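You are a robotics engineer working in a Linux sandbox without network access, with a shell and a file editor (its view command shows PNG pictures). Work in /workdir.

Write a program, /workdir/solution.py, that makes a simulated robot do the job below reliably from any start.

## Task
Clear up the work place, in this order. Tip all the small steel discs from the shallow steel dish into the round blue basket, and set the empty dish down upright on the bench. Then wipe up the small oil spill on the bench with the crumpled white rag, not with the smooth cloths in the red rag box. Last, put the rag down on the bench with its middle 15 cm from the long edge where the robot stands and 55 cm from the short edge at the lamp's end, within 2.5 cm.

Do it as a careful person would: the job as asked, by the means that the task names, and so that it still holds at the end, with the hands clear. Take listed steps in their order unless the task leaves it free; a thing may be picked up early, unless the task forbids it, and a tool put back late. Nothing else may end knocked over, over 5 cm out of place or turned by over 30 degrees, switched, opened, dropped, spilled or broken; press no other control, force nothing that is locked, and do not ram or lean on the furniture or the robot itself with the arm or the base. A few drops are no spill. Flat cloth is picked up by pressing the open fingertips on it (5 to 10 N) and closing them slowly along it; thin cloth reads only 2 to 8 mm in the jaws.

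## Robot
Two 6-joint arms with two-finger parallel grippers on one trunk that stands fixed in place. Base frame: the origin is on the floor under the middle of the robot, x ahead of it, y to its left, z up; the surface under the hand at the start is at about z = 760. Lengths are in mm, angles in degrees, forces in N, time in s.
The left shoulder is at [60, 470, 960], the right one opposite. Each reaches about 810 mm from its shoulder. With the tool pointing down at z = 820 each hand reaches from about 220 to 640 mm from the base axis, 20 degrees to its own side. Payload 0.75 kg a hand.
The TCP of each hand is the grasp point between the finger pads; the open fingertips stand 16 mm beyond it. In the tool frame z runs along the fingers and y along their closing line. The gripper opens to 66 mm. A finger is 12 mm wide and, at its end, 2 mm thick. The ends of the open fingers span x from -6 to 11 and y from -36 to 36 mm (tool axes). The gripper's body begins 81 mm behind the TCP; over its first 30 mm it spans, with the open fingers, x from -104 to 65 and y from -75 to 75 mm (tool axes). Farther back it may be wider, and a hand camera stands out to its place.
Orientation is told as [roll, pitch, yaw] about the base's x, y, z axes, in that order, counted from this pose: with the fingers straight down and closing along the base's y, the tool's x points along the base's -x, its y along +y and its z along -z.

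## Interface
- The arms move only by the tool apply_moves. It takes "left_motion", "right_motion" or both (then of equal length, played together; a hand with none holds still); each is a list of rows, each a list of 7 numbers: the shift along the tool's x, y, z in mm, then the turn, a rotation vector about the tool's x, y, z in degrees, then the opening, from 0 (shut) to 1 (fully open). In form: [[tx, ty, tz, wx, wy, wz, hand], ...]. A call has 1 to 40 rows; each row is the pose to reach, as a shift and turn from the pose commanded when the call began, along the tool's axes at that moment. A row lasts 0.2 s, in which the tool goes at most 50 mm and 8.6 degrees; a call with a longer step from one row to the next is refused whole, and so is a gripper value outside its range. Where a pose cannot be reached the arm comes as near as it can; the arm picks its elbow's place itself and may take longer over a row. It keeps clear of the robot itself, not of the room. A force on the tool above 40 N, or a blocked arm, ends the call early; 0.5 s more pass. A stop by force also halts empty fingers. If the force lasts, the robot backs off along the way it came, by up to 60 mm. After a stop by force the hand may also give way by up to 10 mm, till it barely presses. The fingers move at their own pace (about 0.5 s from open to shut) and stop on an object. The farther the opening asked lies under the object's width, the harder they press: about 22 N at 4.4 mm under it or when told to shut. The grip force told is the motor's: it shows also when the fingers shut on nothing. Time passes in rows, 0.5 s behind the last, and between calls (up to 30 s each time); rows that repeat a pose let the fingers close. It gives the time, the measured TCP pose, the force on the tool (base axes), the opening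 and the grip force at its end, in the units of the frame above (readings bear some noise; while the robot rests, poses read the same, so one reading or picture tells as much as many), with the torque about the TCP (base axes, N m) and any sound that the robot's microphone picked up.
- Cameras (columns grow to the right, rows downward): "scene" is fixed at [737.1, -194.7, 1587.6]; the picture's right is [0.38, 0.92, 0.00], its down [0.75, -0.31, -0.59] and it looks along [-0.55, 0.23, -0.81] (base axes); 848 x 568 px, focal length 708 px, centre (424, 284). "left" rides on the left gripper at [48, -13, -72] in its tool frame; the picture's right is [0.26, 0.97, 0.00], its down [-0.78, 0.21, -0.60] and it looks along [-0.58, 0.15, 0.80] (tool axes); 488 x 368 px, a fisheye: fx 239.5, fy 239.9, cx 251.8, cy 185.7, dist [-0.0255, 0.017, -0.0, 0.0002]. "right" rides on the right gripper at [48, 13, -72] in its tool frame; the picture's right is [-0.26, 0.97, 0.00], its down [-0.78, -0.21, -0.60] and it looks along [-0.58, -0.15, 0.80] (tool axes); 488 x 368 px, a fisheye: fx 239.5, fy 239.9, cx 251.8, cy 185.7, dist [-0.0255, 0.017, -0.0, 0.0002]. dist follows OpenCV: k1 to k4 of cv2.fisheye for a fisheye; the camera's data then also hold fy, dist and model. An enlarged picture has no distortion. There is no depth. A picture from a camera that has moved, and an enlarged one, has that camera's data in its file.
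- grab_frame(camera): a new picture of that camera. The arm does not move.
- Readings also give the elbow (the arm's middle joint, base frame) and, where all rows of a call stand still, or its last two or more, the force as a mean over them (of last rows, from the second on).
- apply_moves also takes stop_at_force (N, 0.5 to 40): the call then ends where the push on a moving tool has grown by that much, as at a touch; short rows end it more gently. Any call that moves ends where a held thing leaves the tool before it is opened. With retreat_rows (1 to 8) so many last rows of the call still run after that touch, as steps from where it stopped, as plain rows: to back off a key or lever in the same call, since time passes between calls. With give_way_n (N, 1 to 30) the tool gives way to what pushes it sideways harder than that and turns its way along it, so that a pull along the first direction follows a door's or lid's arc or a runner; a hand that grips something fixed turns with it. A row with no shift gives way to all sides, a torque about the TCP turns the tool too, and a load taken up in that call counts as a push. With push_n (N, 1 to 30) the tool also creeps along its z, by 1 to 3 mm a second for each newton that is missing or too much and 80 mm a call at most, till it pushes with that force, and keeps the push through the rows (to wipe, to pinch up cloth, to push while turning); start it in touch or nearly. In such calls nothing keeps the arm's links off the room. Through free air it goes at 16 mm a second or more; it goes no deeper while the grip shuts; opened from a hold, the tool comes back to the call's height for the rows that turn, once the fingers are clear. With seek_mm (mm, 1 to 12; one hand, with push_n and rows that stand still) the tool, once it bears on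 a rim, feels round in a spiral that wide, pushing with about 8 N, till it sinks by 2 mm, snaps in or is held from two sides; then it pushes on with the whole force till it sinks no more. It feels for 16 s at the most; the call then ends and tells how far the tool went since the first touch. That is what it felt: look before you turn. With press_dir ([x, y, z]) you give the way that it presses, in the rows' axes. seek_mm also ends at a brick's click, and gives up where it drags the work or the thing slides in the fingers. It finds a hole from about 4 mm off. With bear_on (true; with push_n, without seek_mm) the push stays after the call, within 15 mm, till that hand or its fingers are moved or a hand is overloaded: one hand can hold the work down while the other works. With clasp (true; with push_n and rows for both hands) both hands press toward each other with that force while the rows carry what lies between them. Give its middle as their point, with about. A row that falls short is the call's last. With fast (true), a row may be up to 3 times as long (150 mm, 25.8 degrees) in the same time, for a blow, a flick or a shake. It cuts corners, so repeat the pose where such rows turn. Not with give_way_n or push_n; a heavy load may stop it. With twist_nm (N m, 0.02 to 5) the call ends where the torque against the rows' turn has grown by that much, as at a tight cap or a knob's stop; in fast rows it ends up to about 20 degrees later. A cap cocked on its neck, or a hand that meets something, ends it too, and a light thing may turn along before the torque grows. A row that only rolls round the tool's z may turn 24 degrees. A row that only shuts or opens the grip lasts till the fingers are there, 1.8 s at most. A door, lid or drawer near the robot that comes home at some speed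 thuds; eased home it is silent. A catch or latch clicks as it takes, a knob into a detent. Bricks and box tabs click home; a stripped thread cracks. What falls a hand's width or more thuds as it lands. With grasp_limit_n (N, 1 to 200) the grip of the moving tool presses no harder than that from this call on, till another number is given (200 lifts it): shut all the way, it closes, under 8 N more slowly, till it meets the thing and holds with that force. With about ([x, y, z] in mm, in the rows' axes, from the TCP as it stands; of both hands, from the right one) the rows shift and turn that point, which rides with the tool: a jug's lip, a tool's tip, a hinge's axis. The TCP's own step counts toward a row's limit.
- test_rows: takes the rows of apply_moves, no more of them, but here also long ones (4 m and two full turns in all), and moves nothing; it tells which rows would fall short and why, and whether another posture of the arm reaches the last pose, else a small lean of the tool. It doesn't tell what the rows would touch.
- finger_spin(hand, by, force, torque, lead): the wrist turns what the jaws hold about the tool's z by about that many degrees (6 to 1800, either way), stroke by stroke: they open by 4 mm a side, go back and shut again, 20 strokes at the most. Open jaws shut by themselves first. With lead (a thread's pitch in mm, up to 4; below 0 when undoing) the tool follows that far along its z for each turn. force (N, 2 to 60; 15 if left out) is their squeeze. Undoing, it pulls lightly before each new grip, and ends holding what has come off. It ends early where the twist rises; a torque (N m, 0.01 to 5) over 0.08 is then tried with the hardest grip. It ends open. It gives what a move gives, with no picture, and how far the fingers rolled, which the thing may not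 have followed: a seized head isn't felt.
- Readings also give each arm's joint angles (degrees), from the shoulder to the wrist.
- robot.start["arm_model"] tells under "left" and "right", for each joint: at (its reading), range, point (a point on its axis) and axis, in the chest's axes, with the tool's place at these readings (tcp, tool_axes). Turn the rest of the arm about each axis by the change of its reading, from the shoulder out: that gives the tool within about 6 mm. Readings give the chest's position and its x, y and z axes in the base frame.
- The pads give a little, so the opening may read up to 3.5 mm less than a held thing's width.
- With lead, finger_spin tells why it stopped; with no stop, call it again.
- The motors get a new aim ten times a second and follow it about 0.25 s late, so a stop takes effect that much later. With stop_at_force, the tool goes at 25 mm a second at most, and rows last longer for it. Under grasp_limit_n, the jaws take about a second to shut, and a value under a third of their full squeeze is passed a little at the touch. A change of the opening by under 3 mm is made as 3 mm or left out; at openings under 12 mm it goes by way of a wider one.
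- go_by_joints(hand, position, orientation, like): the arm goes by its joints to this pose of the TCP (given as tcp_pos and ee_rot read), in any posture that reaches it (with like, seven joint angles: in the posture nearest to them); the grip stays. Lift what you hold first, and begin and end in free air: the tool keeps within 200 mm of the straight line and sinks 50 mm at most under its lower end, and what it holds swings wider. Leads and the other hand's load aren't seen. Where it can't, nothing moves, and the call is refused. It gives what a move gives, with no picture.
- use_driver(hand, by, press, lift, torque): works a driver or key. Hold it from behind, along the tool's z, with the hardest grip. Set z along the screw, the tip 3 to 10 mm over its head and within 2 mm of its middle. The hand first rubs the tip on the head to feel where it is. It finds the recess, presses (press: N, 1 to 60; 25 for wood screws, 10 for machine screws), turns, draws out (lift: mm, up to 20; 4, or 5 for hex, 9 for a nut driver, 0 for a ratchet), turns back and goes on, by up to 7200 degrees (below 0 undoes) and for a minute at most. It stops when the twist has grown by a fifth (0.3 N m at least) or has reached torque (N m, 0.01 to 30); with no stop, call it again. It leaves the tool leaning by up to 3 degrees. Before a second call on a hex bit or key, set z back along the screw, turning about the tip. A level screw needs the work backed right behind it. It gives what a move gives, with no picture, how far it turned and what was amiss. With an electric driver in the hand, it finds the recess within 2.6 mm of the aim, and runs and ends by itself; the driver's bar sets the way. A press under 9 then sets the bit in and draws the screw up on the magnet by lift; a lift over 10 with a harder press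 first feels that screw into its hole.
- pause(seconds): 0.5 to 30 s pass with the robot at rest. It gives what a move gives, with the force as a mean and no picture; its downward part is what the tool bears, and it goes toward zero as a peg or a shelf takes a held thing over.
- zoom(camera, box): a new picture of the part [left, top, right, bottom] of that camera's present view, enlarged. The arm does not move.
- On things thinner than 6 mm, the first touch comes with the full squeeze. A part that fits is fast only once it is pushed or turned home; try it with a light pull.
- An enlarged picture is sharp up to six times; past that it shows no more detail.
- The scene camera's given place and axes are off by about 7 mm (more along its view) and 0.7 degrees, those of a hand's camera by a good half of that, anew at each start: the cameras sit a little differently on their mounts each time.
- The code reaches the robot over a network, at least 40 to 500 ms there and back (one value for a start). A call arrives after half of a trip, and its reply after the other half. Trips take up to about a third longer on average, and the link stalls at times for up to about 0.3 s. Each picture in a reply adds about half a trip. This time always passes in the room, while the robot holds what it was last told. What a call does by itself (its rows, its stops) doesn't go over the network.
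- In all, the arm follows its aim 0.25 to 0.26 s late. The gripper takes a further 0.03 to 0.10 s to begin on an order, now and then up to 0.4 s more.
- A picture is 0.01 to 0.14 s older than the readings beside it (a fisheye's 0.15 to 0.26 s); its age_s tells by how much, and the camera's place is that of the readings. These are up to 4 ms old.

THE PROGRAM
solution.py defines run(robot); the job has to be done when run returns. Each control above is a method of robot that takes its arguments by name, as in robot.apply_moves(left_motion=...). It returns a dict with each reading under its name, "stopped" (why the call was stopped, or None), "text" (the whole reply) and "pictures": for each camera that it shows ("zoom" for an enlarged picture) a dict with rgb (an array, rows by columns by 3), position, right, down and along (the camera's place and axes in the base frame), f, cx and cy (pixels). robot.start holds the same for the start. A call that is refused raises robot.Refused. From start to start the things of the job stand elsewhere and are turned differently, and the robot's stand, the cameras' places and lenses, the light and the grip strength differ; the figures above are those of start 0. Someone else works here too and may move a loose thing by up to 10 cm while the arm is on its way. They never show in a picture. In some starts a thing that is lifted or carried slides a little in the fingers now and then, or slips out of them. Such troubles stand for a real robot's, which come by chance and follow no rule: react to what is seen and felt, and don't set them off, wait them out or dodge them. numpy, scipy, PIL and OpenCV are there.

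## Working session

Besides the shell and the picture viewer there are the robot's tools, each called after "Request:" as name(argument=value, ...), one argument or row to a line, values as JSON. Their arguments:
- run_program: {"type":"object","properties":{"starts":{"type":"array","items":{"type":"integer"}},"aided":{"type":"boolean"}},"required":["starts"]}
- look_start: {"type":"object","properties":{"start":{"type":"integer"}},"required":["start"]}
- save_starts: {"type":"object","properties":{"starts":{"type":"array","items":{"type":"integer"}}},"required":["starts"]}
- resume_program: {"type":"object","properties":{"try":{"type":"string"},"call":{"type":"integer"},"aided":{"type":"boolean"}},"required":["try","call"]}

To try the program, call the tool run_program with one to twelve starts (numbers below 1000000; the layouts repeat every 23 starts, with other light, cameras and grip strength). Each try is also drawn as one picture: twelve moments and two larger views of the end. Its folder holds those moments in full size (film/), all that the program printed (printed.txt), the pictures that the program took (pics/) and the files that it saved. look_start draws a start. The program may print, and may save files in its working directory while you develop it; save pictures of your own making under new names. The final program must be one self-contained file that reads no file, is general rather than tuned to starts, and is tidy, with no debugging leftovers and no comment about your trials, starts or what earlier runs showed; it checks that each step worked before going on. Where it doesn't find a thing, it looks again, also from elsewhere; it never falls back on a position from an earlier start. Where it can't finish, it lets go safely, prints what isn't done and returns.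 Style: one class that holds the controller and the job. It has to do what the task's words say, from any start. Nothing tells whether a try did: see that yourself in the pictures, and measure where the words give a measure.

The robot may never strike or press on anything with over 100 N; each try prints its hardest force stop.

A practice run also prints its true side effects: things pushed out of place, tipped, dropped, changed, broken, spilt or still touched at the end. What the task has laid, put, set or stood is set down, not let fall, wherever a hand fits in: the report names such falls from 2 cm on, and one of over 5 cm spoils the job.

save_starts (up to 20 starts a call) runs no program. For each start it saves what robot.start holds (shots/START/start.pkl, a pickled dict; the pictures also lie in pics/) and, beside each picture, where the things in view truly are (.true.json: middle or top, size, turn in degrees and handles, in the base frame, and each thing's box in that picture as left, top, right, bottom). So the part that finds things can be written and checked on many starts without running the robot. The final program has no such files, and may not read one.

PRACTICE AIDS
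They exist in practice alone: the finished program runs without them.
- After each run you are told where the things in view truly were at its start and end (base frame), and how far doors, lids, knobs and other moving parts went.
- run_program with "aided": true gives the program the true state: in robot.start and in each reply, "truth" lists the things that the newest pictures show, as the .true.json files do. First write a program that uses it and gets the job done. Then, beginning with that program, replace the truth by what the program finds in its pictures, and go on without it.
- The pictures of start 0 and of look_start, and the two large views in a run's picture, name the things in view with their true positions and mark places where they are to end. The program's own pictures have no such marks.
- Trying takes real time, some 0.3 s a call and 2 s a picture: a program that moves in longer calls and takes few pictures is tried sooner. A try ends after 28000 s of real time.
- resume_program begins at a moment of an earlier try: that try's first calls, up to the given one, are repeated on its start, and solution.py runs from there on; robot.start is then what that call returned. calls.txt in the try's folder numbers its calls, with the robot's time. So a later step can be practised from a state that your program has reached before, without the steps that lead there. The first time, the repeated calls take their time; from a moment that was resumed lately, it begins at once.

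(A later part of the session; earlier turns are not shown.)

Request:
run_program(
  starts=[24,26,27,29,39,40,41,42,43,44,45,46],
  aided=true,
)

```text
start 24: the program ran to its end; ended at 244 s after 117 calls; force stops 0; side effects: none; picture: runs/019_start24/film.png
truly, at the start (base frame, mm): steel sample dish middle [273.0, 178.0, 772.0], turned -14.0 degrees; blue basket middle [445.0, 40.0, 793.0], turned -90.0 degrees; sample disc middle [285.0, 175.0, 765.0], turned 83.0 degrees; sample disc middle [270.0, 190.0, 765.0], turned 83.0 degrees; sample disc middle [265.0, 169.0, 765.0], turned 48.0 degrees; sample disc middle [305.0, 170.0, 765.0], turned 20.0 degrees; sample disc middle [299.0, 198.0, 765.0], turned -7.0 degrees; sample disc middle [274.0, 211.0, 765.0], turned 32.0 degrees; sample disc middle [248.0, 199.0, 765.0], turned 35.0 degrees; sample disc middle [241.0, 171.0, 765.0], turned -8.0 degrees; sample disc middle [258.0, 149.0, 765.0], turned -8.0 degrees; sample disc middle [287.0, 148.0, 765.0], turned 106.0 degrees; white rag middle [313.0, -197.0, 768.0], its own corners [[227.0, -219.0, 760.0], [349.0, -282.0, 760.0], [387.0, -168.0, 764.0], [282.0, -105.0, 760.0]], 76% lying open; dimmer dial middle [557.0, 136.0, 797.0], turned to 0.0 degrees (shut 0.0, open 270.0); small red box middle [594.0, -72.0, 798.0], turned -98.0 degrees; large red box middle [599.0, -55.0, 795.0], turned -98.0 degrees
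truly, at the end (base frame, mm): steel sample dish middle [415.0, 439.0, 772.0], turned -21.0 degrees; blue basket middle [445.0, 40.0, 793.0], turned -90.0 degrees; sample disc middle [449.0, 67.0, 766.0], turned -168.0 degrees; sample disc middle [469.0, 68.0, 767.0], turned -133.0 degrees; sample disc middle [430.0, 56.0, 765.0], turned 77.0 degrees; sample disc middle [431.0, 76.0, 767.0], turned 14.0 degrees; sample disc middle [455.0, 50.0, 768.0], turned -141.0 degrees; sample disc middle [468.0, 59.0, 767.0], turned 166.0 degrees; sample disc middle [475.0, 41.0, 766.0], turned 138.0 degrees; sample disc middle [465.0, 30.0, 766.0], turned 134.0 degrees; sample disc middle [455.0, 48.0, 766.0], turned -130.0 degrees; white rag middle [352.0, 285.0, 768.0], its own corners [[368.0, 242.0, 761.0], [383.0, 251.0, 761.0], [374.0, 288.0, 766.0], [321.0, 299.0, 760.0]], 26% lying open; steel disc middle [316.0, -377.0, 764.0], turned -13.0 degrees; steel disc middle [320.0, -369.0, 761.0], turned -67.0 degrees; steel disc middle [336.0, -377.0, 764.0], turned 27.0 degrees; steel disc middle [313.0, -390.0, 763.0], turned -11.0 degrees
truly, parts that move: dimmer dial turns from 0 (shut) to 270 (open) degrees: 0 at the start, 0 to 0 on the way, 0 at the end
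 real 1183 s

start 26: the program ran to its end; ended at 248 s after 119 calls; force stops 0; side effects: none; picture: runs/019_start26/film.png
truly, at the start (base frame, mm): steel sample dish middle [261.0, 132.0, 772.0], turned 130.0 degrees; blue basket middle [445.0, 40.0, 793.0], turned -90.0 degrees; sample disc middle [253.0, 141.0, 765.0], turned -133.0 degrees; sample disc middle [257.0, 120.0, 765.0], turned -133.0 degrees; sample disc middle [273.0, 134.0, 765.0], turned -168.0 degrees; sample disc middle [240.0, 157.0, 765.0], turned 165.0 degrees; sample disc middle [228.0, 131.0, 765.0], turned 137.0 degrees; sample disc middle [241.0, 106.0, 765.0], turned 177.0 degrees; sample disc middle [269.0, 100.0, 765.0], turned 180.0 degrees; sample disc middle [291.0, 119.0, 765.0], turned 136.0 degrees; sample disc middle [290.0, 147.0, 765.0], turned 136.0 degrees; sample disc middle [267.0, 164.0, 765.0], turned -110.0 degrees; white rag middle [313.0, -197.0, 768.0], its own corners [[227.0, -219.0, 760.0], [349.0, -282.0, 760.0], [387.0, -168.0, 764.0], [282.0, -105.0, 760.0]], 76% lying open; dimmer dial middle [557.0, 136.0, 797.0], turned to 0.0 degrees (shut 0.0, open 270.0); small red box middle [594.0, -72.0, 798.0], turned -98.0 degrees; green basket middle [468.0, -343.0, 793.0], turned -78.0 degrees
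truly, at the end (base frame, mm): steel sample dish middle [424.0, 436.0, 772.0], turned 125.0 degrees; blue basket middle [445.0, 40.0, 793.0], turned -90.0 degrees; sample disc middle [462.0, 76.0, 769.0], turned -14.0 degrees; sample disc middle [467.0, 57.0, 765.0], turned -2.0 degrees; sample disc middle [452.0, 78.0, 768.0], turned 1.0 degrees; sample disc middle [454.0, 58.0, 766.0], turned 166.0 degrees; sample disc middle [473.0, 42.0, 766.0], turned 12.0 degrees; sample disc middle [453.0, 39.0, 765.0], turned -166.0 degrees; sample disc middle [432.0, 38.0, 765.0], turned 122.0 degrees; sample disc middle [451.0, 59.0, 767.0], turned -61.0 degrees; sample disc middle [428.0, 58.0, 767.0], turned -177.0 degrees; sample disc middle [440.0, 60.0, 767.0], turned 129.0 degrees; white rag middle [345.0, 268.0, 769.0], its own corners [[346.0, 237.0, 760.0], [361.0, 241.0, 760.0], [326.0, 286.0, 767.0], [316.0, 284.0, 760.0]], 24% lying open; steel disc middle [316.0, -377.0, 764.0], turned -13.0 degrees; steel disc middle [336.0, -377.0, 764.0], turned 27.0 degrees; steel disc middle [320.0, -369.0, 761.0], turned -67.0 degrees
truly, parts that move: dimmer dial turns from 0 (shut) to 270 (open) degrees: 0 at the start, 0 to 0 on the way, 0 at the end
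 real 1115 s

start 27: the program ran to its end; ended at 273 s after 118 calls; force stops 0; side effects: none; picture: runs/019_start27/film.png
truly, at the start (base frame, mm): steel sample dish middle [308.0, 223.0, 772.0], turned 52.0 degrees; blue basket middle [445.0, 40.0, 793.0], turned -90.0 degrees; sample disc middle [316.0, 233.0, 765.0], turned 149.0 degrees; sample disc middle [296.0, 225.0, 765.0], turned 149.0 degrees; sample disc middle [313.0, 212.0, 765.0], turned 114.0 degrees; sample disc middle [328.0, 249.0, 765.0], turned 86.0 degrees; sample disc middle [300.0, 255.0, 765.0], turned 59.0 degrees; sample disc middle [279.0, 237.0, 765.0], turned 98.0 degrees; sample disc middle [279.0, 208.0, 765.0], turned 101.0 degrees; sample disc middle [301.0, 191.0, 765.0], turned 58.0 degrees; sample disc middle [329.0, 198.0, 765.0], turned 58.0 degrees; sample disc middle [341.0, 223.0, 765.0], turned 172.0 degrees; green bench top top [635.0, -650.0, 760.0], turned -90.0 degrees; white rag middle [313.0, -197.0, 768.0], its own corners [[227.0, -219.0, 760.0], [348.0, -282.0, 760.0], [387.0, -169.0, 764.0], [282.0, -105.0, 760.0]], 76% lying open; lamp dimmer middle [582.0, 244.0, 794.0], turned -5.0 degrees; dimmer dial middle [557.0, 136.0, 797.0], turned to 0.0 degrees (shut 0.0, open 270.0)
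truly, at the end (base frame, mm): steel sample dish middle [417.0, 440.0, 772.0], turned 45.0 degrees; blue basket middle [445.0, 40.0, 793.0], turned -90.0 degrees; sample disc middle [444.0, 76.0, 766.0], turned 14.0 degrees; sample disc middle [477.0, 45.0, 768.0], turned -51.0 degrees; sample disc middle [465.0, 69.0, 770.0], turned -37.0 degrees; sample disc middle [442.0, 57.0, 766.0], turned -98.0 degrees; sample disc middle [472.0, 48.0, 768.0], turned 148.0 degrees; sample disc middle [477.0, 37.0, 765.0], turned -161.0 degrees; sample disc middle [458.0, 50.0, 767.0], turned 154.0 degrees; sample disc middle [461.0, 65.0, 767.0], turned 135.0 degrees; sample disc middle [429.0, 63.0, 765.0], turned -121.0 degrees; green bench top top [635.0, -650.0, 760.0], turned -90.0 degrees; white rag middle [349.0, 271.0, 768.0], its own corners [[334.0, 271.0, 760.0], [352.0, 250.0, 765.0], [381.0, 287.0, 760.0], [324.0, 292.0, 760.0]], 32% lying open; steel disc middle [316.0, -377.0, 764.0], turned -13.0 degrees; steel disc middle [336.0, -377.0, 764.0], turned 27.0 degrees; steel disc middle [320.0, -369.0, 761.0], turned -67.0 degrees
truly, parts that move: dimmer dial turns from 0 (shut) to 270 (open) degrees: 0 at the start, 0 to 0 on the way, 0 at the end
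 real 1189 s

start 29: the program ran to its end; ended at 234 s after 118 calls; force stops 0; side effects: none; picture: runs/019_start29/film.png
truly, at the start (base frame, mm): steel sample dish middle [364.0, 205.0, 772.0], turned -81.0 degrees; blue basket middle [445.0, 40.0, 793.0], turned -90.0 degrees; sample disc middle [366.0, 193.0, 765.0], turned 16.0 degrees; sample disc middle [374.0, 213.0, 765.0], turned 16.0 degrees; sample disc middle [353.0, 209.0, 765.0], turned -19.0 degrees; sample disc middle [369.0, 173.0, 765.0], turned -47.0 degrees; sample disc middle [392.0, 189.0, 765.0], turned -74.0 degrees; sample disc middle [394.0, 217.0, 765.0], turned -35.0 degrees; sample disc middle [373.0, 236.0, 765.0], turned -32.0 degrees; sample disc middle [345.0, 232.0, 765.0], turned -75.0 degrees; sample disc middle [332.0, 207.0, 765.0], turned -75.0 degrees; sample disc middle [342.0, 181.0, 765.0], turned 39.0 degrees; white rag middle [313.0, -197.0, 768.0], its own corners [[227.0, -219.0, 760.0], [348.0, -282.0, 760.0], [387.0, -169.0, 764.0], [282.0, -105.0, 760.0]], 76% lying open; dimmer dial middle [557.0, 136.0, 797.0], turned to 0.0 degrees (shut 0.0, open 270.0); lamp dimmer middle [582.0, 244.0, 794.0], turned -5.0 degrees; small red box middle [594.0, -72.0, 798.0], turned -98.0 degrees
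truly, at the end (base frame, mm): steel sample dish middle [417.0, 441.0, 772.0], turned -80.0 degrees; blue basket middle [445.0, 40.0, 793.0], turned -90.0 degrees; sample disc middle [471.0, 58.0, 766.0], turned -172.0 degrees; sample disc middle [468.0, 65.0, 769.0], turned -153.0 degrees; sample disc middle [468.0, 59.0, 767.0], turned -128.0 degrees; sample disc middle [449.0, 53.0, 765.0], turned 26.0 degrees; sample disc middle [443.0, 65.0, 766.0], turned 100.0 degrees; sample disc middle [435.0, 45.0, 766.0], turned -26.0 degrees; sample disc middle [427.0, 38.0, 766.0], turned 35.0 degrees; sample disc middle [450.0, 73.0, 765.0], turned -82.0 degrees; sample disc middle [484.0, 49.0, 768.0], turned 135.0 degrees; sample disc middle [466.0, 39.0, 765.0], turned 103.0 degrees; white rag middle [349.0, 282.0, 770.0], its own corners [[371.0, 260.0, 760.0], [378.0, 259.0, 761.0], [338.0, 297.0, 766.0], [312.0, 292.0, 760.0]], 25% lying open; steel disc middle [316.0, -377.0, 764.0], turned -13.0 degrees; steel disc middle [320.0, -369.0, 761.0], turned -67.0 degrees; steel disc middle [336.0, -377.0, 764.0], turned 27.0 degrees
truly, parts that move: dimmer dial turns from 0 (shut) to 270 (open) degrees: 0 at the start, 0 to 0 on the way, 0 at the end; lamp head turns from 0 (shut) to 45 (open) degrees: -0 at the start, -0 to -0 on the way, -0 at the end
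 real 1171 s

start 39: the program ran to its end; ended at 231 s after 119 calls; force stops 0; side effects: none; picture: runs/019_start39/film.png
truly, at the start (base frame, mm): steel sample dish middle [271.0, 137.0, 772.0], turned 175.0 degrees; blue basket middle [445.0, 40.0, 793.0], turned -90.0 degrees; sample disc middle [259.0, 138.0, 765.0], turned -88.0 degrees; sample disc middle [276.0, 126.0, 765.0], turned -88.0 degrees; sample disc middle [278.0, 147.0, 765.0], turned -123.0 degrees; sample disc middle [238.0, 140.0, 765.0], turned -150.0 degrees; sample disc middle [249.0, 113.0, 765.0], turned -178.0 degrees; sample disc middle [276.0, 105.0, 765.0], turned -139.0 degrees; sample disc middle [299.0, 120.0, 765.0], turned -136.0 degrees; sample disc middle [301.0, 149.0, 765.0], turned -179.0 degrees; sample disc middle [281.0, 168.0, 765.0], turned -179.0 degrees; sample disc middle [253.0, 164.0, 765.0], turned -65.0 degrees; green bench top top [635.0, -650.0, 760.0], turned -90.0 degrees; white rag middle [313.0, -197.0, 768.0], its own corners [[227.0, -219.0, 760.0], [348.0, -282.0, 760.0], [387.0, -169.0, 764.0], [282.0, -105.0, 760.0]], 76% lying open; dimmer dial middle [557.0, 136.0, 797.0], turned to 0.0 degrees (shut 0.0, open 270.0); lamp dimmer middle [582.0, 244.0, 794.0], turned -5.0 degrees
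truly, at the end (base frame, mm): steel sample dish middle [422.0, 437.0, 772.0], turned 174.0 degrees; blue basket middle [445.0, 40.0, 793.0], turned -90.0 degrees; sample disc middle [471.0, 54.0, 765.0], turned -112.0 degrees; sample disc middle [447.0, 61.0, 765.0], turned -110.0 degrees; sample disc middle [436.0, 78.0, 767.0], turned -32.0 degrees; sample disc middle [465.0, 44.0, 766.0], turned 108.0 degrees; sample disc middle [443.0, 39.0, 767.0], turned 178.0 degrees; sample disc middle [434.0, 40.0, 766.0], turned 18.0 degrees; sample disc middle [460.0, 70.0, 766.0], turned 147.0 degrees; sample disc middle [421.0, 65.0, 765.0], turned 43.0 degrees; sample disc middle [422.0, 53.0, 766.0], turned 116.0 degrees; sample disc middle [439.0, 57.0, 767.0], turned -93.0 degrees; white rag middle [349.0, 275.0, 769.0], its own corners [[292.0, 229.0, 765.0], [362.0, 238.0, 760.0], [389.0, 289.0, 766.0], [323.0, 299.0, 760.0]], 33% lying open; steel disc middle [316.0, -377.0, 764.0], turned -13.0 degrees; steel disc middle [320.0, -369.0, 761.0], turned -67.0 degrees; steel disc middle [336.0, -377.0, 764.0], turned 27.0 degrees
truly, parts that move: dimmer dial turns from 0 (shut) to 270 (open) degrees: 0 at the start, 0 to 0 on the way, 0 at the end
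 real 1074 s

start 40: the program ran to its end; ended at 241 s after 117 calls; force stops 0; side effects: none; picture: runs/019_start40/film.png
truly, at the start (base frame, mm): steel sample dish middle [273.0, 157.0, 772.0], turned -131.0 degrees; blue basket middle [445.0, 40.0, 793.0], turned -90.0 degrees; sample disc middle [265.0, 148.0, 765.0], turned -34.0 degrees; sample disc middle [285.0, 155.0, 765.0], turned -34.0 degrees; sample disc middle [269.0, 168.0, 765.0], turned -69.0 degrees; sample disc middle [252.0, 132.0, 765.0], turned -97.0 degrees; sample disc middle [279.0, 125.0, 765.0], turned -124.0 degrees; sample disc middle [302.0, 142.0, 765.0], turned -85.0 degrees; sample disc middle [303.0, 170.0, 765.0], turned -82.0 degrees; sample disc middle [282.0, 188.0, 765.0], turned -125.0 degrees; sample disc middle [254.0, 183.0, 765.0], turned -125.0 degrees; sample disc middle [240.0, 158.0, 765.0], turned -11.0 degrees; green bench top top [635.0, -650.0, 760.0], turned -90.0 degrees; white rag middle [313.0, -197.0, 768.0], its own corners [[227.0, -219.0, 760.0], [349.0, -282.0, 760.0], [387.0, -168.0, 764.0], [282.0, -105.0, 760.0]], 76% lying open; steel disc middle [320.0, -369.0, 761.0], turned -67.0 degrees; steel disc middle [346.0, -364.0, 761.0], turned -9.0 degrees
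truly, at the end (base frame, mm): steel sample dish middle [421.0, 429.0, 772.0], turned -132.0 degrees; blue basket middle [445.0, 40.0, 793.0], turned -90.0 degrees; sample disc middle [471.0, 52.0, 765.0], turned -143.0 degrees; sample disc middle [449.0, 40.0, 765.0], turned 145.0 degrees; sample disc middle [453.0, 66.0, 769.0], turned 89.0 degrees; sample disc middle [444.0, 79.0, 769.0], turned 97.0 degrees; sample disc middle [421.0, 64.0, 765.0], turned 15.0 degrees; sample disc middle [432.0, 85.0, 772.0], turned 11.0 degrees; sample disc middle [471.0, 64.0, 767.0], turned -160.0 degrees; sample disc middle [449.0, 59.0, 768.0], turned 169.0 degrees; green bench top top [635.0, -650.0, 760.0], turned -90.0 degrees; white rag middle [344.0, 270.0, 768.0], its own corners [[330.0, 222.0, 760.0], [385.0, 228.0, 760.0], [357.0, 280.0, 760.0], [325.0, 292.0, 760.0]], 35% lying open; steel disc middle [316.0, -377.0, 764.0], turned -13.0 degrees; steel disc middle [336.0, -377.0, 764.0], turned 27.0 degrees; steel disc middle [320.0, -369.0, 761.0], turned -67.0 degrees; steel disc middle [313.0, -390.0, 763.0], turned -11.0 degrees
truly, parts that move: dimmer dial turns from 0 (shut) to 270 (open) degrees: 0 at the start, 0 to 0 on the way, 0 at the end
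 real 1160 s

start 41: the program ran to its end; ended at 234 s after 119 calls; force stops 0; side effects: none; picture: runs/019_start41/film.png
truly, at the start (base frame, mm): steel sample dish middle [429.0, 225.0, 772.0], turned -105.0 degrees; blue basket middle [545.0, 40.0, 793.0], turned -90.0 degrees; sample disc middle [426.0, 213.0, 765.0], turned -9.0 degrees; sample disc middle [441.0, 228.0, 765.0], turned -8.0 degrees; sample disc middle [420.0, 234.0, 765.0], turned -43.0 degrees; sample disc middle [421.0, 193.0, 765.0], turned -71.0 degrees; sample disc middle [448.0, 199.0, 765.0], turned -99.0 degrees; sample disc middle [462.0, 224.0, 765.0], turned -59.0 degrees; sample disc middle [450.0, 250.0, 765.0], turned -56.0 degrees; sample disc middle [423.0, 257.0, 765.0], turned -100.0 degrees; sample disc middle [400.0, 240.0, 765.0], turned -99.0 degrees; sample disc middle [399.0, 212.0, 765.0], turned 15.0 degrees; green bench top top [735.0, -650.0, 760.0], turned -90.0 degrees; white rag middle [413.0, -197.0, 768.0], its own corners [[327.0, -219.0, 760.0], [448.0, -282.0, 760.0], [487.0, -169.0, 764.0], [382.0, -105.0, 760.0]], 76% lying open; dimmer dial middle [657.0, 136.0, 797.0], turned to 0.0 degrees (shut 0.0, open 270.0)
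truly, at the end (base frame, mm): steel sample dish middle [515.0, 433.0, 772.0], turned -112.0 degrees; blue basket middle [545.0, 40.0, 793.0], turned -90.0 degrees; sample disc middle [559.0, 73.0, 768.0], turned -16.0 degrees; sample disc middle [544.0, 74.0, 766.0], turned -40.0 degrees; sample disc middle [539.0, 71.0, 767.0], turned -92.0 degrees; sample disc middle [521.0, 61.0, 767.0], turned -30.0 degrees; sample disc middle [550.0, 49.0, 767.0], turned -5.0 degrees; sample disc middle [561.0, 72.0, 765.0], turned 23.0 degrees; sample disc middle [524.0, 43.0, 765.0], turned 14.0 degrees; sample disc middle [530.0, 45.0, 766.0], turned -115.0 degrees; sample disc middle [560.0, 58.0, 767.0], turned -97.0 degrees; green bench top top [735.0, -650.0, 760.0], turned -90.0 degrees; white rag middle [443.0, 268.0, 768.0], its own corners [[454.0, 225.0, 764.0], [491.0, 253.0, 762.0], [429.0, 271.0, 763.0], [419.0, 279.0, 765.0]], 30% lying open; steel disc middle [395.0, -401.0, 763.0], turned -57.0 degrees; steel disc middle [403.0, -384.0, 761.0], turned -59.0 degrees; steel disc middle [416.0, -377.0, 764.0], turned -13.0 degrees
truly, parts that move: dimmer dial turns from 0 (shut) to 270 (open) degrees: 0 at the start, 0 to 0 on the way, 0 at the end
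 real 1113 s

start 42: the program ran to its end; ended at 329 s after 201 calls; force stops 0; side effects: none; picture: runs/019_start42/film.png
truly, at the start (base frame, mm): steel sample dish middle [297.0, 133.0, 772.0], turned -2.0 degrees; blue basket middle [495.0, 90.0, 793.0], turned -90.0 degrees; sample disc middle [309.0, 133.0, 765.0], turned 95.0 degrees; sample disc middle [291.0, 144.0, 765.0], turned 95.0 degrees; sample disc middle [291.0, 123.0, 765.0], turned 60.0 degrees; sample disc middle [330.0, 132.0, 765.0], turned 32.0 degrees; sample disc middle [318.0, 158.0, 765.0], turned 5.0 degrees; sample disc middle [291.0, 165.0, 765.0], turned 44.0 degrees; sample disc middle [268.0, 148.0, 765.0], turned 47.0 degrees; sample disc middle [267.0, 120.0, 765.0], turned 4.0 degrees; sample disc middle [289.0, 101.0, 765.0], turned 4.0 degrees; sample disc middle [316.0, 107.0, 765.0], turned 118.0 degrees; green bench top top [685.0, -600.0, 760.0], turned -90.0 degrees; white rag middle [363.0, -147.0, 768.0], its own corners [[277.0, -169.0, 760.0], [399.0, -232.0, 760.0], [437.0, -118.0, 764.0], [332.0, -55.0, 760.0]], 76% lying open; steel disc middle [370.0, -319.0, 761.0], turned -67.0 degrees; steel disc middle [396.0, -314.0, 761.0], turned -9.0 degrees
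truly, at the end (base frame, mm): steel sample dish middle [471.0, 482.0, 772.0], turned -33.0 degrees; blue basket middle [495.0, 90.0, 793.0], turned -90.0 degrees; sample disc middle [508.0, 132.0, 770.0], turned 86.0 degrees; sample disc middle [519.0, 108.0, 766.0], turned -148.0 degrees; sample disc middle [515.0, 103.0, 765.0], turned 14.0 degrees; sample disc middle [490.0, 122.0, 765.0], turned 120.0 degrees; sample disc middle [495.0, 118.0, 766.0], turned 1.0 degrees; sample disc middle [484.0, 102.0, 766.0], turned 129.0 degrees; sample disc middle [532.0, 93.0, 767.0], turned 67.0 degrees; sample disc middle [514.0, 79.0, 767.0], turned 150.0 degrees; sample disc middle [509.0, 87.0, 766.0], turned 148.0 degrees; sample disc middle [485.0, 93.0, 765.0], turned -118.0 degrees; green bench top top [685.0, -600.0, 760.0], turned -90.0 degrees; white rag middle [313.0, -16.0, 774.0], its own corners [[269.0, -42.0, 760.0], [309.0, -45.0, 761.0], [313.0, 3.0, 760.0], [313.0, 25.0, 763.0]], 23% lying open; steel disc middle [345.0, -351.0, 763.0], turned -57.0 degrees; steel disc middle [353.0, -334.0, 761.0], turned -59.0 degrees
truly, parts that move: dimmer dial turns from 0 (shut) to 270 (open) degrees: 0 at the start, 0 to 0 on the way, 0 at the end
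MISHAP wipe_up the right arm cannot reach that far
MISHAP wipe_up the right arm cannot reach that far
MISHAP wipe_up the right arm cannot reach that far
MISHAP wipe_up the right arm cannot reach that far
MISHAP wipe_up the rag was not found from close by
MISHAP wipe_up the rag was not found from close by
Could not wipe up the oil: the rag was not found from close by.
Not done: put the rag on its place; wipe up the oil.
 real 1098 s

start 43: the program ran to its end; ended at 236 s after 120 calls; force stops 0; side effects: none; picture: runs/019_start43/film.png
truly, at the start (base frame, mm): steel sample dish middle [249.0, 193.0, 772.0], turned 162.0 degrees; blue basket middle [445.0, 90.0, 793.0], turned -90.0 degrees; sample disc middle [237.0, 197.0, 765.0], turned -101.0 degrees; sample disc middle [252.0, 181.0, 765.0], turned -101.0 degrees; sample disc middle [258.0, 201.0, 765.0], turned -136.0 degrees; sample disc middle [218.0, 203.0, 765.0], turned -164.0 degrees; sample disc middle [222.0, 175.0, 765.0], turned 168.0 degrees; sample disc middle [246.0, 160.0, 765.0], turned -152.0 degrees; sample disc middle [273.0, 170.0, 765.0], turned -149.0 degrees; sample disc middle [281.0, 197.0, 765.0], turned 167.0 degrees; sample disc middle [266.0, 221.0, 765.0], turned 168.0 degrees; sample disc middle [238.0, 223.0, 765.0], turned -78.0 degrees; white rag middle [313.0, -147.0, 768.0], its own corners [[227.0, -169.0, 760.0], [348.0, -232.0, 760.0], [387.0, -119.0, 764.0], [282.0, -55.0, 760.0]], 76% lying open; dimmer dial middle [557.0, 186.0, 797.0], turned to 0.0 degrees (shut 0.0, open 270.0); passed disc middle [450.0, -260.0, 770.0], turned -61.0 degrees; passed disc middle [429.0, -279.0, 769.0], turned 62.0 degrees
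truly, at the end (base frame, mm): steel sample dish middle [425.0, 486.0, 772.0], turned 162.0 degrees; blue basket middle [445.0, 90.0, 793.0], turned -90.0 degrees; sample disc middle [458.0, 102.0, 767.0], turned -55.0 degrees; sample disc middle [441.0, 111.0, 765.0], turned -68.0 degrees; sample disc middle [433.0, 136.0, 772.0], turned -17.0 degrees; sample disc middle [468.0, 96.0, 766.0], turned -151.0 degrees; sample disc middle [475.0, 112.0, 768.0], turned 79.0 degrees; sample disc middle [449.0, 92.0, 767.0], turned 27.0 degrees; sample disc middle [421.0, 117.0, 766.0], turned 52.0 degrees; sample disc middle [437.0, 86.0, 767.0], turned 45.0 degrees; sample disc middle [470.0, 119.0, 767.0], turned 64.0 degrees; sample disc middle [446.0, 107.0, 767.0], turned 47.0 degrees; green bench top top [635.0, -600.0, 760.0], turned -90.0 degrees; white rag middle [352.0, 329.0, 770.0], its own corners [[350.0, 300.0, 760.0], [393.0, 278.0, 760.0], [381.0, 344.0, 762.0], [308.0, 334.0, 769.0]], 26% lying open; steel disc middle [316.0, -327.0, 764.0], turned -13.0 degrees; steel disc middle [313.0, -340.0, 763.0], turned -11.0 degrees
truly, parts that move: dimmer dial turns from 0 (shut) to 270 (open) degrees: 0 at the start, 0 to 0 on the way, 0 at the end
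 real 1072 s

start 44: the program ran to its end; ended at 269 s after 120 calls; force stops 0; side effects: none; picture: runs/019_start44/film.png
truly, at the start (base frame, mm): steel sample dish middle [340.0, 271.0, 772.0], turned 62.0 degrees; blue basket middle [445.0, 90.0, 793.0], turned -90.0 degrees; sample disc middle [346.0, 282.0, 765.0], turned 159.0 degrees; sample disc middle [328.0, 271.0, 765.0], turned 159.0 degrees; sample disc middle [346.0, 261.0, 765.0], turned 124.0 degrees; sample disc middle [355.0, 300.0, 765.0], turned 97.0 degrees; sample disc middle [327.0, 301.0, 765.0], turned 69.0 degrees; sample disc middle [308.0, 279.0, 765.0], turned 108.0 degrees; sample disc middle [314.0, 252.0, 765.0], turned 111.0 degrees; sample disc middle [339.0, 238.0, 765.0], turned 68.0 degrees; sample disc middle [365.0, 250.0, 765.0], turned 68.0 degrees; sample disc middle [372.0, 277.0, 765.0], turned -178.0 degrees; white rag middle [313.0, -147.0, 768.0], its own corners [[227.0, -169.0, 760.0], [349.0, -232.0, 760.0], [387.0, -118.0, 764.0], [282.0, -55.0, 760.0]], 76% lying open; dimmer dial middle [557.0, 186.0, 797.0], turned to 0.0 degrees (shut 0.0, open 270.0); lamp dimmer middle [582.0, 294.0, 794.0], turned -4.0 degrees; passed disc middle [451.0, -260.0, 770.0], turned -61.0 degrees
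truly, at the end (base frame, mm): steel sample dish middle [416.0, 484.0, 772.0], turned 54.0 degrees; blue basket middle [445.0, 90.0, 793.0], turned -90.0 degrees; sample disc middle [447.0, 110.0, 765.0], turned -126.0 degrees; sample disc middle [469.0, 111.0, 765.0], turned 0.0 degrees; sample disc middle [439.0, 121.0, 767.0], turned 64.0 degrees; sample disc middle [452.0, 115.0, 766.0], turned -122.0 degrees; sample disc middle [484.0, 97.0, 769.0], turned -83.0 degrees; sample disc middle [466.0, 99.0, 769.0], turned -3.0 degrees; sample disc middle [431.0, 88.0, 765.0], turned 47.0 degrees; green bench top top [635.0, -600.0, 760.0], turned -90.0 degrees; white rag middle [352.0, 322.0, 770.0], its own corners [[356.0, 286.0, 760.0], [370.0, 287.0, 767.0], [364.0, 334.0, 760.0], [307.0, 342.0, 765.0]], 22% lying open; steel disc middle [316.0, -327.0, 764.0], turned -13.0 degrees; steel disc middle [295.0, -351.0, 763.0], turned -57.0 degrees; steel disc middle [313.0, -340.0, 763.0], turned -11.0 degrees; steel disc middle [316.0, -363.0, 764.0], turned -7.0 degrees; steel disc middle [330.0, -345.0, 763.0], turned -37.0 degrees
truly, parts that move: dimmer dial turns from 0 (shut) to 270 (open) degrees: 0 at the start, 0 to 0 on the way, 0 at the end
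 real 1169 s

start 45: the program ran to its end; ended at 252 s after 117 calls; force stops 0; side effects: none; picture: runs/019_start45/film.png
truly, at the start (base frame, mm): steel sample dish middle [336.0, 215.0, 772.0], turned 100.0 degrees; blue basket middle [445.0, 40.0, 793.0], turned -90.0 degrees; sample disc middle [334.0, 227.0, 765.0], turned -163.0 degrees; sample disc middle [327.0, 207.0, 765.0], turned -163.0 degrees; sample disc middle [347.0, 211.0, 765.0], turned 162.0 degrees; sample disc middle [330.0, 247.0, 765.0], turned 135.0 degrees; sample disc middle [307.0, 230.0, 765.0], turned 107.0 degrees; sample disc middle [306.0, 202.0, 765.0], turned 146.0 degrees; sample disc middle [327.0, 184.0, 765.0], turned 149.0 degrees; sample disc middle [355.0, 189.0, 765.0], turned 106.0 degrees; sample disc middle [369.0, 214.0, 765.0], turned 106.0 degrees; sample disc middle [357.0, 240.0, 765.0], turned -140.0 degrees; white rag middle [313.0, -197.0, 768.0], its own corners [[227.0, -219.0, 760.0], [349.0, -282.0, 760.0], [387.0, -168.0, 764.0], [282.0, -105.0, 760.0]], 76% lying open; dimmer dial middle [557.0, 136.0, 797.0], turned to 0.0 degrees (shut 0.0, open 270.0); lamp dimmer middle [582.0, 244.0, 794.0], turned -4.0 degrees; passed disc middle [451.0, -310.0, 770.0], turned -61.0 degrees
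truly, at the end (base frame, mm): steel sample dish middle [422.0, 437.0, 772.0], turned 104.0 degrees; blue basket middle [445.0, 40.0, 793.0], turned -90.0 degrees; sample disc middle [469.0, 49.0, 766.0], turned -16.0 degrees; sample disc middle [466.0, 68.0, 765.0], turned 42.0 degrees; sample disc middle [453.0, 72.0, 769.0], turned -11.0 degrees; sample disc middle [445.0, 52.0, 765.0], turned -119.0 degrees; sample disc middle [463.0, 87.0, 774.0], turned 167.0 degrees; sample disc middle [474.0, 58.0, 768.0], turned -122.0 degrees; sample disc middle [436.0, 47.0, 766.0], turned -113.0 degrees; sample disc middle [429.0, 69.0, 765.0], turned 137.0 degrees; sample disc middle [458.0, 70.0, 768.0], turned -74.0 degrees; white rag middle [341.0, 286.0, 770.0], its own corners [[355.0, 271.0, 760.0], [377.0, 252.0, 760.0], [339.0, 296.0, 763.0], [309.0, 306.0, 767.0]], 26% lying open; steel disc middle [316.0, -377.0, 764.0], turned -13.0 degrees; steel disc middle [320.0, -369.0, 761.0], turned -67.0 degrees; steel disc middle [336.0, -377.0, 764.0], turned 27.0 degrees; steel disc middle [313.0, -390.0, 763.0], turned -11.0 degrees
truly, parts that move: dimmer dial turns from 0 (shut) to 270 (open) degrees: 0 at the start, 0 to 0 on the way, 0 at the end
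 real 1124 s

start 46: the program ran to its end; ended at 290 s after 126 calls; force stops 0; side effects: none; picture: runs/019_start46/film.png
truly, at the start (base frame, mm): steel sample dish middle [278.0, 94.0, 772.0], turned 168.0 degrees; blue basket middle [445.0, 40.0, 793.0], turned -90.0 degrees; sample disc middle [266.0, 96.0, 765.0], turned -95.0 degrees; sample disc middle [282.0, 82.0, 765.0], turned -95.0 degrees; sample disc middle [286.0, 103.0, 765.0], turned -130.0 degrees; sample disc middle [246.0, 101.0, 765.0], turned -157.0 degrees; sample disc middle [253.0, 73.0, 765.0], turned 175.0 degrees; sample disc middle [279.0, 61.0, 765.0], turned -146.0 degrees; sample disc middle [304.0, 74.0, 765.0], turned -143.0 degrees; sample disc middle [310.0, 102.0, 765.0], turned 174.0 degrees; sample disc middle [292.0, 124.0, 765.0], turned 174.0 degrees; sample disc middle [263.0, 123.0, 765.0], turned -72.0 degrees; white rag middle [313.0, -197.0, 768.0], its own corners [[227.0, -219.0, 760.0], [349.0, -282.0, 760.0], [387.0, -168.0, 764.0], [282.0, -105.0, 760.0]], 76% lying open; dimmer dial middle [557.0, 136.0, 797.0], turned to 0.0 degrees (shut 0.0, open 270.0); small red box middle [594.0, -72.0, 798.0], turned -98.0 degrees; large red box middle [599.0, -55.0, 795.0], turned -98.0 degrees
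truly, at the end (base frame, mm): steel sample dish middle [419.0, 435.0, 772.0], turned 164.0 degrees; blue basket middle [445.0, 40.0, 793.0], turned -90.0 degrees; sample disc middle [490.0, 49.0, 771.0], turned 12.0 degrees; sample disc middle [456.0, 62.0, 765.0], turned -82.0 degrees; sample disc middle [463.0, 73.0, 770.0], turned 16.0 degrees; sample disc middle [464.0, 14.0, 765.0], turned 2.0 degrees; sample disc middle [458.0, 37.0, 765.0], turned -17.0 degrees; sample disc middle [474.0, 58.0, 766.0], turned 101.0 degrees; sample disc middle [451.0, 65.0, 768.0], turned 19.0 degrees; sample disc middle [453.0, 67.0, 771.0], turned 55.0 degrees; sample disc middle [426.0, 65.0, 765.0], turned 1.0 degrees; green bench top top [635.0, -650.0, 760.0], turned -90.0 degrees; white rag middle [340.0, 273.0, 770.0], its own corners [[399.0, 265.0, 760.0], [358.0, 299.0, 760.0], [330.0, 269.0, 760.0], [349.0, 261.0, 762.0]], 25% lying open; steel disc middle [316.0, -377.0, 764.0], turned -13.0 degrees; steel disc middle [336.0, -377.0, 764.0], turned 27.0 degrees; steel disc middle [320.0, -369.0, 761.0], turned -67.0 degrees
truly, parts that move: dimmer dial turns from 0 (shut) to 270 (open) degrees: 0 at the start, 0 to 0 on the way, 0 at the end
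 real 1188 s
```

```bash
cd /workdir && ls runs/019_start42 | head; sed -n '60,175p' runs/019_start42/log.txt | cut -c1-175
```

```text
calls.txt
film
film.png
log.pkl
log.txt
pics
printed.txt
solution.py
#73 124.1 [ 353] press<close_along_bench  r true [ 354.4 -146.3  778.2] read [356.4, -150.6, 777.8] F [ 2.  3. 13.] w 1.9 32.6  
#74 126.3 [ 365] nudge<pinch_rag          r true [ 350.1 -154.   882.6] read [350.5, -156.8, 880.8] F [-1. -2. -9.] w 1.9 32.2  
#75 129.2 [ 378] wipe<wipe_up             r true [294.3 -18.6 781.2] read [298.1, -21.7, 781.0] F [3. 4. 5.] w 1.9 31.5  
#76 131.2 [ 390] press<wipe               r true [294.5 -17.2 778.3] read [298.4, -20.4, 778.2] F [ 3.  4. 14.] w 1.9 32.4  
MISHAP wipe_up the right arm cannot reach that far
#77 133.2 [ 402] nudge<rise               r true [292.  -23.6 862.8] read [294.8, -26.1, 861.9] F [-1. -2. -8.] w 1.9 32.1  
#78 134.4 [ 407] lay_rag<let_go           r true [307.2   1.2 881.2] read [310.7, -1.0, 880.5] F [-12. -20.  -2.] w 1.9 32.2  
#79 136.8 [ 419] lay_rag<let_go           r true [309.8   2.5 781.1] read [314.1, -0.2, 781.1] F [2. 5. 6.] w 1.9 32.3  
#80 139.1 [ 429] set_jaws<lay_rag         r true [309.6   1.  778.1] read [313.8, -1.7, 778.1] F [-1. -2.  4.] w 65.8 0.1  
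#81 140.9 [ 437] nudge<rise               r true [306.6  -2.8 864.8] read [310.0, -4.8, 864.1] F [-2. -4. -8.] w 65.8 0.0  
#82 141.9 [ 439] travel<park              l true [ 300.1  329.  1044.4] read [300.8, 335.1, 1043.6] F [ 6. -4.  4.] w 65.8 0.0  
#83 143.2 [ 441] travel<look_down_on      r true [281.4 -19.9 958.2] read [284.0, -21.7, 956.8] F [12. 19.  2.] w 65.8 0.0  
   pic#85 right saw ['basket', 'long'] basket [488.9  82.5] dish [472.9 475.6] goal [395.2 311.9] skew -0.8
#86 147.1 [ 451] pinch_rag<wipe_up        r true [295.7   0.3 830.4] read [297.2, -1.6, 828.8] F [1. 1. 4.] w 65.8 0.0  
   pic#88 right saw [] basket [488.9  82.5] dish [472.9 475.6] goal [395.2 311.9] skew -0.8
#89 150.8 [ 461] pinch_rag<wipe_up        r true [296.7  -1.4 783. ] read [298.7, -3.5, 782.4] F [2. 5. 4.] w 65.8 0.1  
#90 152.8 [ 469] press<pinch_rag          r true [297.3  -1.1 778.3] read [299.3, -3.2, 777.7] F [ 2.  1. 14.] w 65.8 0.0  
#91 162.4 [ 524] press<close_along_bench  r true [294.7   1.5 778.2] read [296.8, -0.6, 777.7] F [-6. -6. 11.] w 4.1 4.3  
#92 164.7 [ 537] nudge<pinch_rag          r true [293.9  -8.7 872. ] read [294.9, -10.1, 870.6] F [-2. -2. -9.] w 2.2 31.6  
#93 166.7 [ 547] wipe<wipe_up             r true [295.1 -14.1 783.2] read [296.8, -16.4, 782.5] F [3. 5. 6.] w 2.2 32.0  
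#94 168.8 [ 557] press<wipe               r true [295.5 -13.6 778.2] read [297.3, -16.0, 777.6] F [ 2.  3. 16.] w 2.2 31.9  
MISHAP wipe_up the right arm cannot reach that far
#95 170.7 [ 567] nudge<rise               r true [292.3 -21.  860.7] read [293.1, -22.6, 859.3] F [-1. -3. -8.] w 2.2 31.8  
#96 171.7 [ 573] lay_rag<let_go           r true [308.9 -17.3 877.3] read [309.9, -18.9, 875.9] F [-10. -17.  -1.] w 2.2 32.3  
#97 174.1 [ 590] lay_rag<let_go           r true [310.8 -13.8 781. ] read [312.6, -16.0, 780.3] F [3. 5. 6.] w 2.2 32.3  
#98 176.3 [ 603] set_jaws<lay_rag         r true [311.9 -15.2 778.8] read [313.7, -17.4, 778.2] F [-2. -4.  5.] w 66.0 0.0  
#99 178.2 [ 611] nudge<rise               r true [308.8 -21.5 864.2] read [309.7, -23.0, 862.8] F [-1. -2. -9.] w 66.0 0.0  
#100 179.2 [ 613] travel<park              l true [ 299.4  329.6 1045. ] read [300.1, 336.1, 1044.1] F [1. 0. 0.] w 65.8 0.1  
#101 180.5 [ 615] travel<look_down_on      r true [281.2 -39.3 960.5] read [281.3, -40.5, 958.4] F [11. 18.  2.] w 66.0 0.0  
   pic#103 right saw ['basket', 'long'] basket [488.8  82.4] dish [472.9 475.5] goal [395.2 311.8] skew -0.9
#104 184.4 [ 625] pinch_rag<wipe_up        r true [294.  -13.5 824.7] read [295.4, -15.4, 823.2] F [-10. -17.   2.] w 66.0 0.0  
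   pic#106 right saw [] basket [488.8  82.4] dish [472.9 475.5] goal [395.2 311.8] skew -0.9
#107 188.1 [ 634] pinch_rag<wipe_up        r true [295.1 -11.  782. ] read [296.9, -13.1, 781.5] F [2. 6. 5.] w 66.0 0.1  
#108 190.1 [ 639] press<pinch_rag          r true [295.4 -10.6 777.4] read [297.3, -12.8, 776.9] F [ 0. -1. 13.] w 66.0 0.0  
#109 194.5 [ 667] press<close_along_bench  r true [288.7  -6.9 777.1] read [290.7, -9.0, 776.7] F [-11. -13.  12.] w 2.2 32.3  
#110 196.7 [ 687] nudge<pinch_rag          r true [291.3 -16.1 870.9] read [292.3, -17.5, 869.6] F [-1. -2. -8.] w 2.2 31.5  
#111 198.6 [ 702] wipe<wipe_up             r true [294.3 -16.1 780.8] read [296.1, -18.3, 780.3] F [2. 5. 5.] w 2.2 31.9  
#112 200.6 [ 718] press<wipe               r true [294.5 -15.2 777.2] read [296.4, -17.5, 776.7] F [-0.  0. 14.] w 2.2 32.4  
MISHAP wipe_up the right arm cannot reach that far
#113 202.5 [ 732] nudge<rise               r true [291.4 -22.8 860.2] read [292.3, -24.4, 858.9] F [-2. -2. -7.] w 2.2 31.9  
#114 203.6 [ 741] lay_rag<let_go           r true [308.  -21.9 873.9] read [309.0, -23.4, 872.6] F [ -8. -13.  -4.] w 2.2 31.9  
#115 206.1 [ 759] lay_rag<let_go           r true [311.1 -16.8 778.9] read [312.9, -19.0, 778.4] F [0. 0. 5.] w 2.2 31.9  
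#116 210.5 [ 781] set_jaws<lay_rag         r true [312.7 -18.1 777.7] read [314.5, -20.3, 777.2] F [4. 5. 4.] w 66.0 0.0  
#117 212.3 [ 785] nudge<rise               r true [308.9 -23.7 865.4] read [309.8, -25.1, 864.1] F [-2. -3. -8.] w 66.0 0.0  
#118 213.3 [ 787] travel<park              l true [ 299.4  329.7 1045.5] read [300.1, 336.2, 1044.6] F [1. 0. 1.] w 65.8 0.0  
#119 214.6 [ 789] travel<look_down_on      r true [281.4 -41.9 959.8] read [281.5, -42.9, 957.8] F [10. 19.  1.] w 66.0 0.0  
   pic#121 right saw ['basket', 'long'] basket [488.7  82.3] dish [472.9 475.4] goal [395.1 311.7] skew -0.9
#122 218.5 [ 799] pinch_rag<wipe_up        r true [302.4 -25.3 824.6] read [303.7, -27.4, 822.7] F [ -9. -13.   2.] w 66.0 0.1  
   pic#124 right saw [] basket [488.7  82.3] dish [472.9 475.4] goal [395.1 311.7] skew -0.9
#125 221.8 [ 807] nudge<rise               r true [302.8 -28.  857.9] read [303.7, -29.6, 856.3] F [-1. -1. -9.] w 66.0 0.1  
#126 223.1 [ 810] travel<look_down_on      r true [276.4 -46.9 960.5] read [276.5, -48.0, 958.0] F [10. 17.  1.] w 66.0 0.1  
   pic#128 right saw ['basket', 'long'] basket [488.7  82.4] dish [472.9 475.5] goal [395.1 311.7] skew -0.9
#129 227.2 [ 819] pinch_rag<wipe_up        r true [304.4 -25.7 823.3] read [306.0, -27.2, 821.8] F [-10. -16.   2.] w 66.0 0.1  
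   pic#131 right saw [] basket [488.7  82.4] dish [472.9 475.5] goal [395.1 311.7] skew -0.9
#132 230.5 [ 826] nudge<rise               r true [306.1 -27.3 856.4] read [307.3, -28.5, 855.1] F [-3. -3. -8.] w 66.0 0.1  
#133 231.8 [ 829] travel<look_down_on      r true [276.  -46.3 960.3] read [276.3, -47.0, 958.2] F [ 9. 17.  0.] w 66.0 0.1  
   pic#135 right saw ['basket', 'long'] basket [488.7  82.3] dish [472.9 475.4] goal [395.1 311.7] skew -0.9
#136 235.7 [ 837] pinch_rag<wipe_up        r true [304.5 -26.4 825.4] read [306.1, -28.7, 823.6] F [-11. -16.   2.] w 66.0 0.0  
   pic#138 right saw [] basket [488.7  82.3] dish [472.9 475.4] goal [395.1 311.7] skew -0.9
#139 239.4 [ 845] pinch_rag<wipe_up        r true [308.1 -21.6 784.2] read [310.0, -24.1, 783.3] F [3. 4. 6.] w 66.0 0.0  
#140 241.4 [ 848] press<pinch_rag          r true [308.  -21.8 777.8] read [310.0, -24.3, 777.0] F [ 1.  1. 15.] w 65.8 0.0  
#141 245.8 [ 869] press<close_along_bench  r true [301.2 -17.6 777.4] read [303.3, -20.1, 776.7] F [-4.  2. 11.] w 2.2 32.1  
#142 248.1 [ 882] nudge<pinch_rag          r true [304.6 -27.4 872.9] read [305.7, -29.0, 871.2] F [-1. -2. -9.] w 2.2 32.3  
#143 250.1 [ 892] wipe<wipe_up             r true [294.7 -17.9 782.9] read [296.6, -20.4, 782.0] F [2. 5. 5.] w 2.2 32.2  
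#144 252.1 [ 903] press<wipe               r true [294.9 -17.9 777.4] read [296.9, -20.4, 776.6] F [-0. -0. 13.] w 2.2 32.6  
MISHAP wipe_up the right arm cannot reach that far
#145 254.1 [ 915] nudge<rise               r true [291.9 -23.7 865. ] read [293.0, -25.4, 863.4] F [-0. -2. -9.] w 2.2 31.9  
#146 255.1 [ 920] lay_rag<let_go           r true [303.6 -19.5 877.2] read [304.9, -21.1, 875.6] F [ -9. -15.  -3.] w 2.2 31.9  
#147 257.5 [ 932] lay_rag<let_go           r true [308.2 -17.7 780.2] read [310.2, -20.1, 779.4] F [2. 5. 5.] w 2.2 31.8  
#148 264.3 [ 960] set_jaws<lay_rag         r true [309.  -19.9 778. ] read [311.0, -22.3, 777.2] F [-3. -5.  4.] w 66.0 0.1  
#149 266.1 [ 964] nudge<rise               r true [308.5 -21.6 866.8] read [309.8, -23.2, 865.2] F [-1. -3. -8.] w 66.0 0.1  
#150 267.2 [ 966] travel<park              l true [ 299.1  329.7 1045.7] read [299.9, 336.2, 1044.8] F [ 0. -0. -1.] w 65.8 0.0  
#151 268.4 [ 968] travel<look_down_on      r true [279.  -39.6 960.1] read [279.5, -40.7, 957.7] F [10. 18.  2.] w 66.0 0.0  
   pic#153 right saw ['basket', 'long'] basket [488.6  82.2] dish [472.9 475.3] goal [395.1 311.6] skew -0.9
#154 272.4 [ 977] pinch_rag<wipe_up        r true [303.2 -23.9 828. ] read [304.4, -26.5, 826.0] F [-5. -7.  3.] w 66.0 0.1  
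   pic#156 right saw [] basket [488.6  82.2] dish [472.9 475.3] goal [395.1 311.6] skew -0.9
#157 275.6 [ 985] nudge<rise               r true [302.1 -27.2 859.5] read [302.9, -29.2, 857.7] F [-2. -2. -8.] w 66.0 0.1  
#158 276.9 [ 987] travel<look_down_on      r true [273.7 -46.4 960.5] read [273.7, -47.8, 957.9] F [10. 18.  2.] w 66.0 0.1  
   pic#160 right saw ['basket', 'long'] basket [488.7  82.2] dish [472.9 475.4] goal [395.1 311.6] skew -0.9
#161 280.8 [ 996] pinch_rag<wipe_up        r true [299.5 -26.2 823.2] read [301.1, -28.6, 821.4] F [-10. -16.   2.] w 66.0 0.1  
   pic#163 right saw [] basket [488.7  82.2] dish [472.9 475.4] goal [395.1 311.6] skew -0.9
#164 284.2 [1004] nudge<rise               r true [300.4 -28.1 859.9] read [301.5, -30.0, 858.2] F [-1. -4. -8.] w 66.0 0.1  
#165 285.4 [1006] travel<look_down_on      r true [274.1 -46.3 960.6] read [274.5, -47.6, 958.1] F [10. 19.  1.] w 66.0 0.1  
   pic#167 right saw ['basket', 'long'] basket [488.6  82.2] dish [472.9 475.3] goal [395.1 311.6] skew -0.9
#168 289.4 [1015] pinch_rag<wipe_up        r true [300.8 -25.6 826.5] read [302.1, -28.1, 824.3] F [ -9. -16.   2.] w 66.0 0.1  
   pic#170 right saw [] basket [488.6  82.2] dish [472.9 475.3] goal [395.1 311.6] skew -0.9
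#171 292.7 [1022] nudge<rise               r true [301.5 -25.7 861.1] read [302.4, -27.6, 859.1] F [-2. -2. -8.] w 66.0 0.0  
#172 294.0 [1024] travel<look_down_on      r true [273.9 -45.9 960.3] read [274.1, -47.2, 957.4] F [10. 18.  0.] w 66.0 0.0  
   pic#174 right saw ['basket', 'long'] basket [488.6  82.2] dish [472.9 475.3] goal [395.1 311.6] skew -0.9
MISHAP wipe_up the rag was not found from close by
#175 297.1 [1033] travel<park              l true [ 299.3  330.5 1045.6] read [300.1, 337.1, 1044.7] F [ 1.  0. -0.] w 65.8 0.0  
#176 298.1 [1035] travel<look_down_on      r true [273.  -47.2 961.1] read [273.3, -48.3, 957.7] F [ 7. 15. -0.] w 66.0 0.1  
   pic#178 right saw ['basket', 'long'] basket [488.5  82.1] dish [472.9 475.2] goal [395.1 311.5] skew -0.9
#179 302.1 [1044] pinch_rag<wipe_up        r true [300.6 -25.2 825.8] read [301.9, -27.4, 823.4] F [-4. -6.  4.] w 66.0 0.1  
   pic#181 right saw [] basket [488.5  82.1] dish [472.9 475.2] goal [395.1 311.5] skew -0.9
#182 305.4 [1051] nudge<rise               r true [299.5 -27.9 860. ] read [300.4, -29.6, 857.8] F [-2. -3. -9.] w 66.0 0.0  
#183 306.6 [1053] travel<look_down_on      r true [274.  -46.3 960.8] read [274.2, -47.3, 957.8] F [ 9. 18.  2.] w 66.0 0.1  
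   pic#185 right saw ['basket', 'long'] basket [488.5  82.1] dish [472.9 475.2] goal [395.1 311.5] skew -0.9
#186 310.6 [1061] pinch_rag<wipe_up        r true [303.2 -26.7 824.6] read [304.5, -28.6, 822.3] F [ -9. -16.   1.] w 66.0 0.2  
   pic#188 right saw [] basket [488.5  82.1] dish [472.9 475.2] goal [395.1 311.5] skew -0.9
#189 313.8 [1069] nudge<rise               r true [302.6 -27.7 859.6] read [303.5, -29.2, 857.4] F [-1. -2. -9.] w 66.0 0.0  
#190 315.1 [1071] travel<look_down_on      r true [274.  -46.6 960.5] read [274.2, -47.4, 957.5] F [11. 18.  2.] w 66.0 0.1  
   pic#192 right saw ['basket', 'long'] basket [488.5  82.1] dish [472.9 475.2] goal [395.1 311.5] skew -0.9
#193 319.0 [1079] pinch_rag<wipe_up        r true [303.7 -24.9 823. ] read [305.2, -27.1, 821.1] F [-10. -16.   2.] w 66.0 0.1  
   pic#195 right saw [] basket [488.5  82.1] dish [472.9 475.2] goal [395.1 311.5] skew -0.9
#196 322.4 [1086] nudge<rise               r true [302.8 -27.6 859.7] read [303.9, -29.2, 857.8] F [-3. -2. -8.] w 66.0 0.0  
#197 323.6 [1088] travel<look_down_on      r true [273.5 -46.1 960.4] read [273.8, -47.1, 957.6] F [10. 17.  2.] w 66.0 0.1  
   pic#199 right saw ['basket', 'long'] basket [488.5  82.1] dish [472.9 475.2] goal [395.  311.5] skew -0.9
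MISHAP wipe_up the rag was not found from close by
Could not wipe up the oil: the rag was not found from close by.
#200 326.8 [1095] travel<park              l true [ 299.2  330.6 1045.7] read [300.1, 337.2, 1044.8] F [ 0. -0. -0.] w 65.8 0.0  
#201 328.6 [1098] travel<park              r true [ 303.  -326.6 1044.3] read [300.5, -324.0, 1038.3] F [10.  7.  4.] w 66.0 0.0  
Not done: put the rag on its place; wipe up the oil.
```

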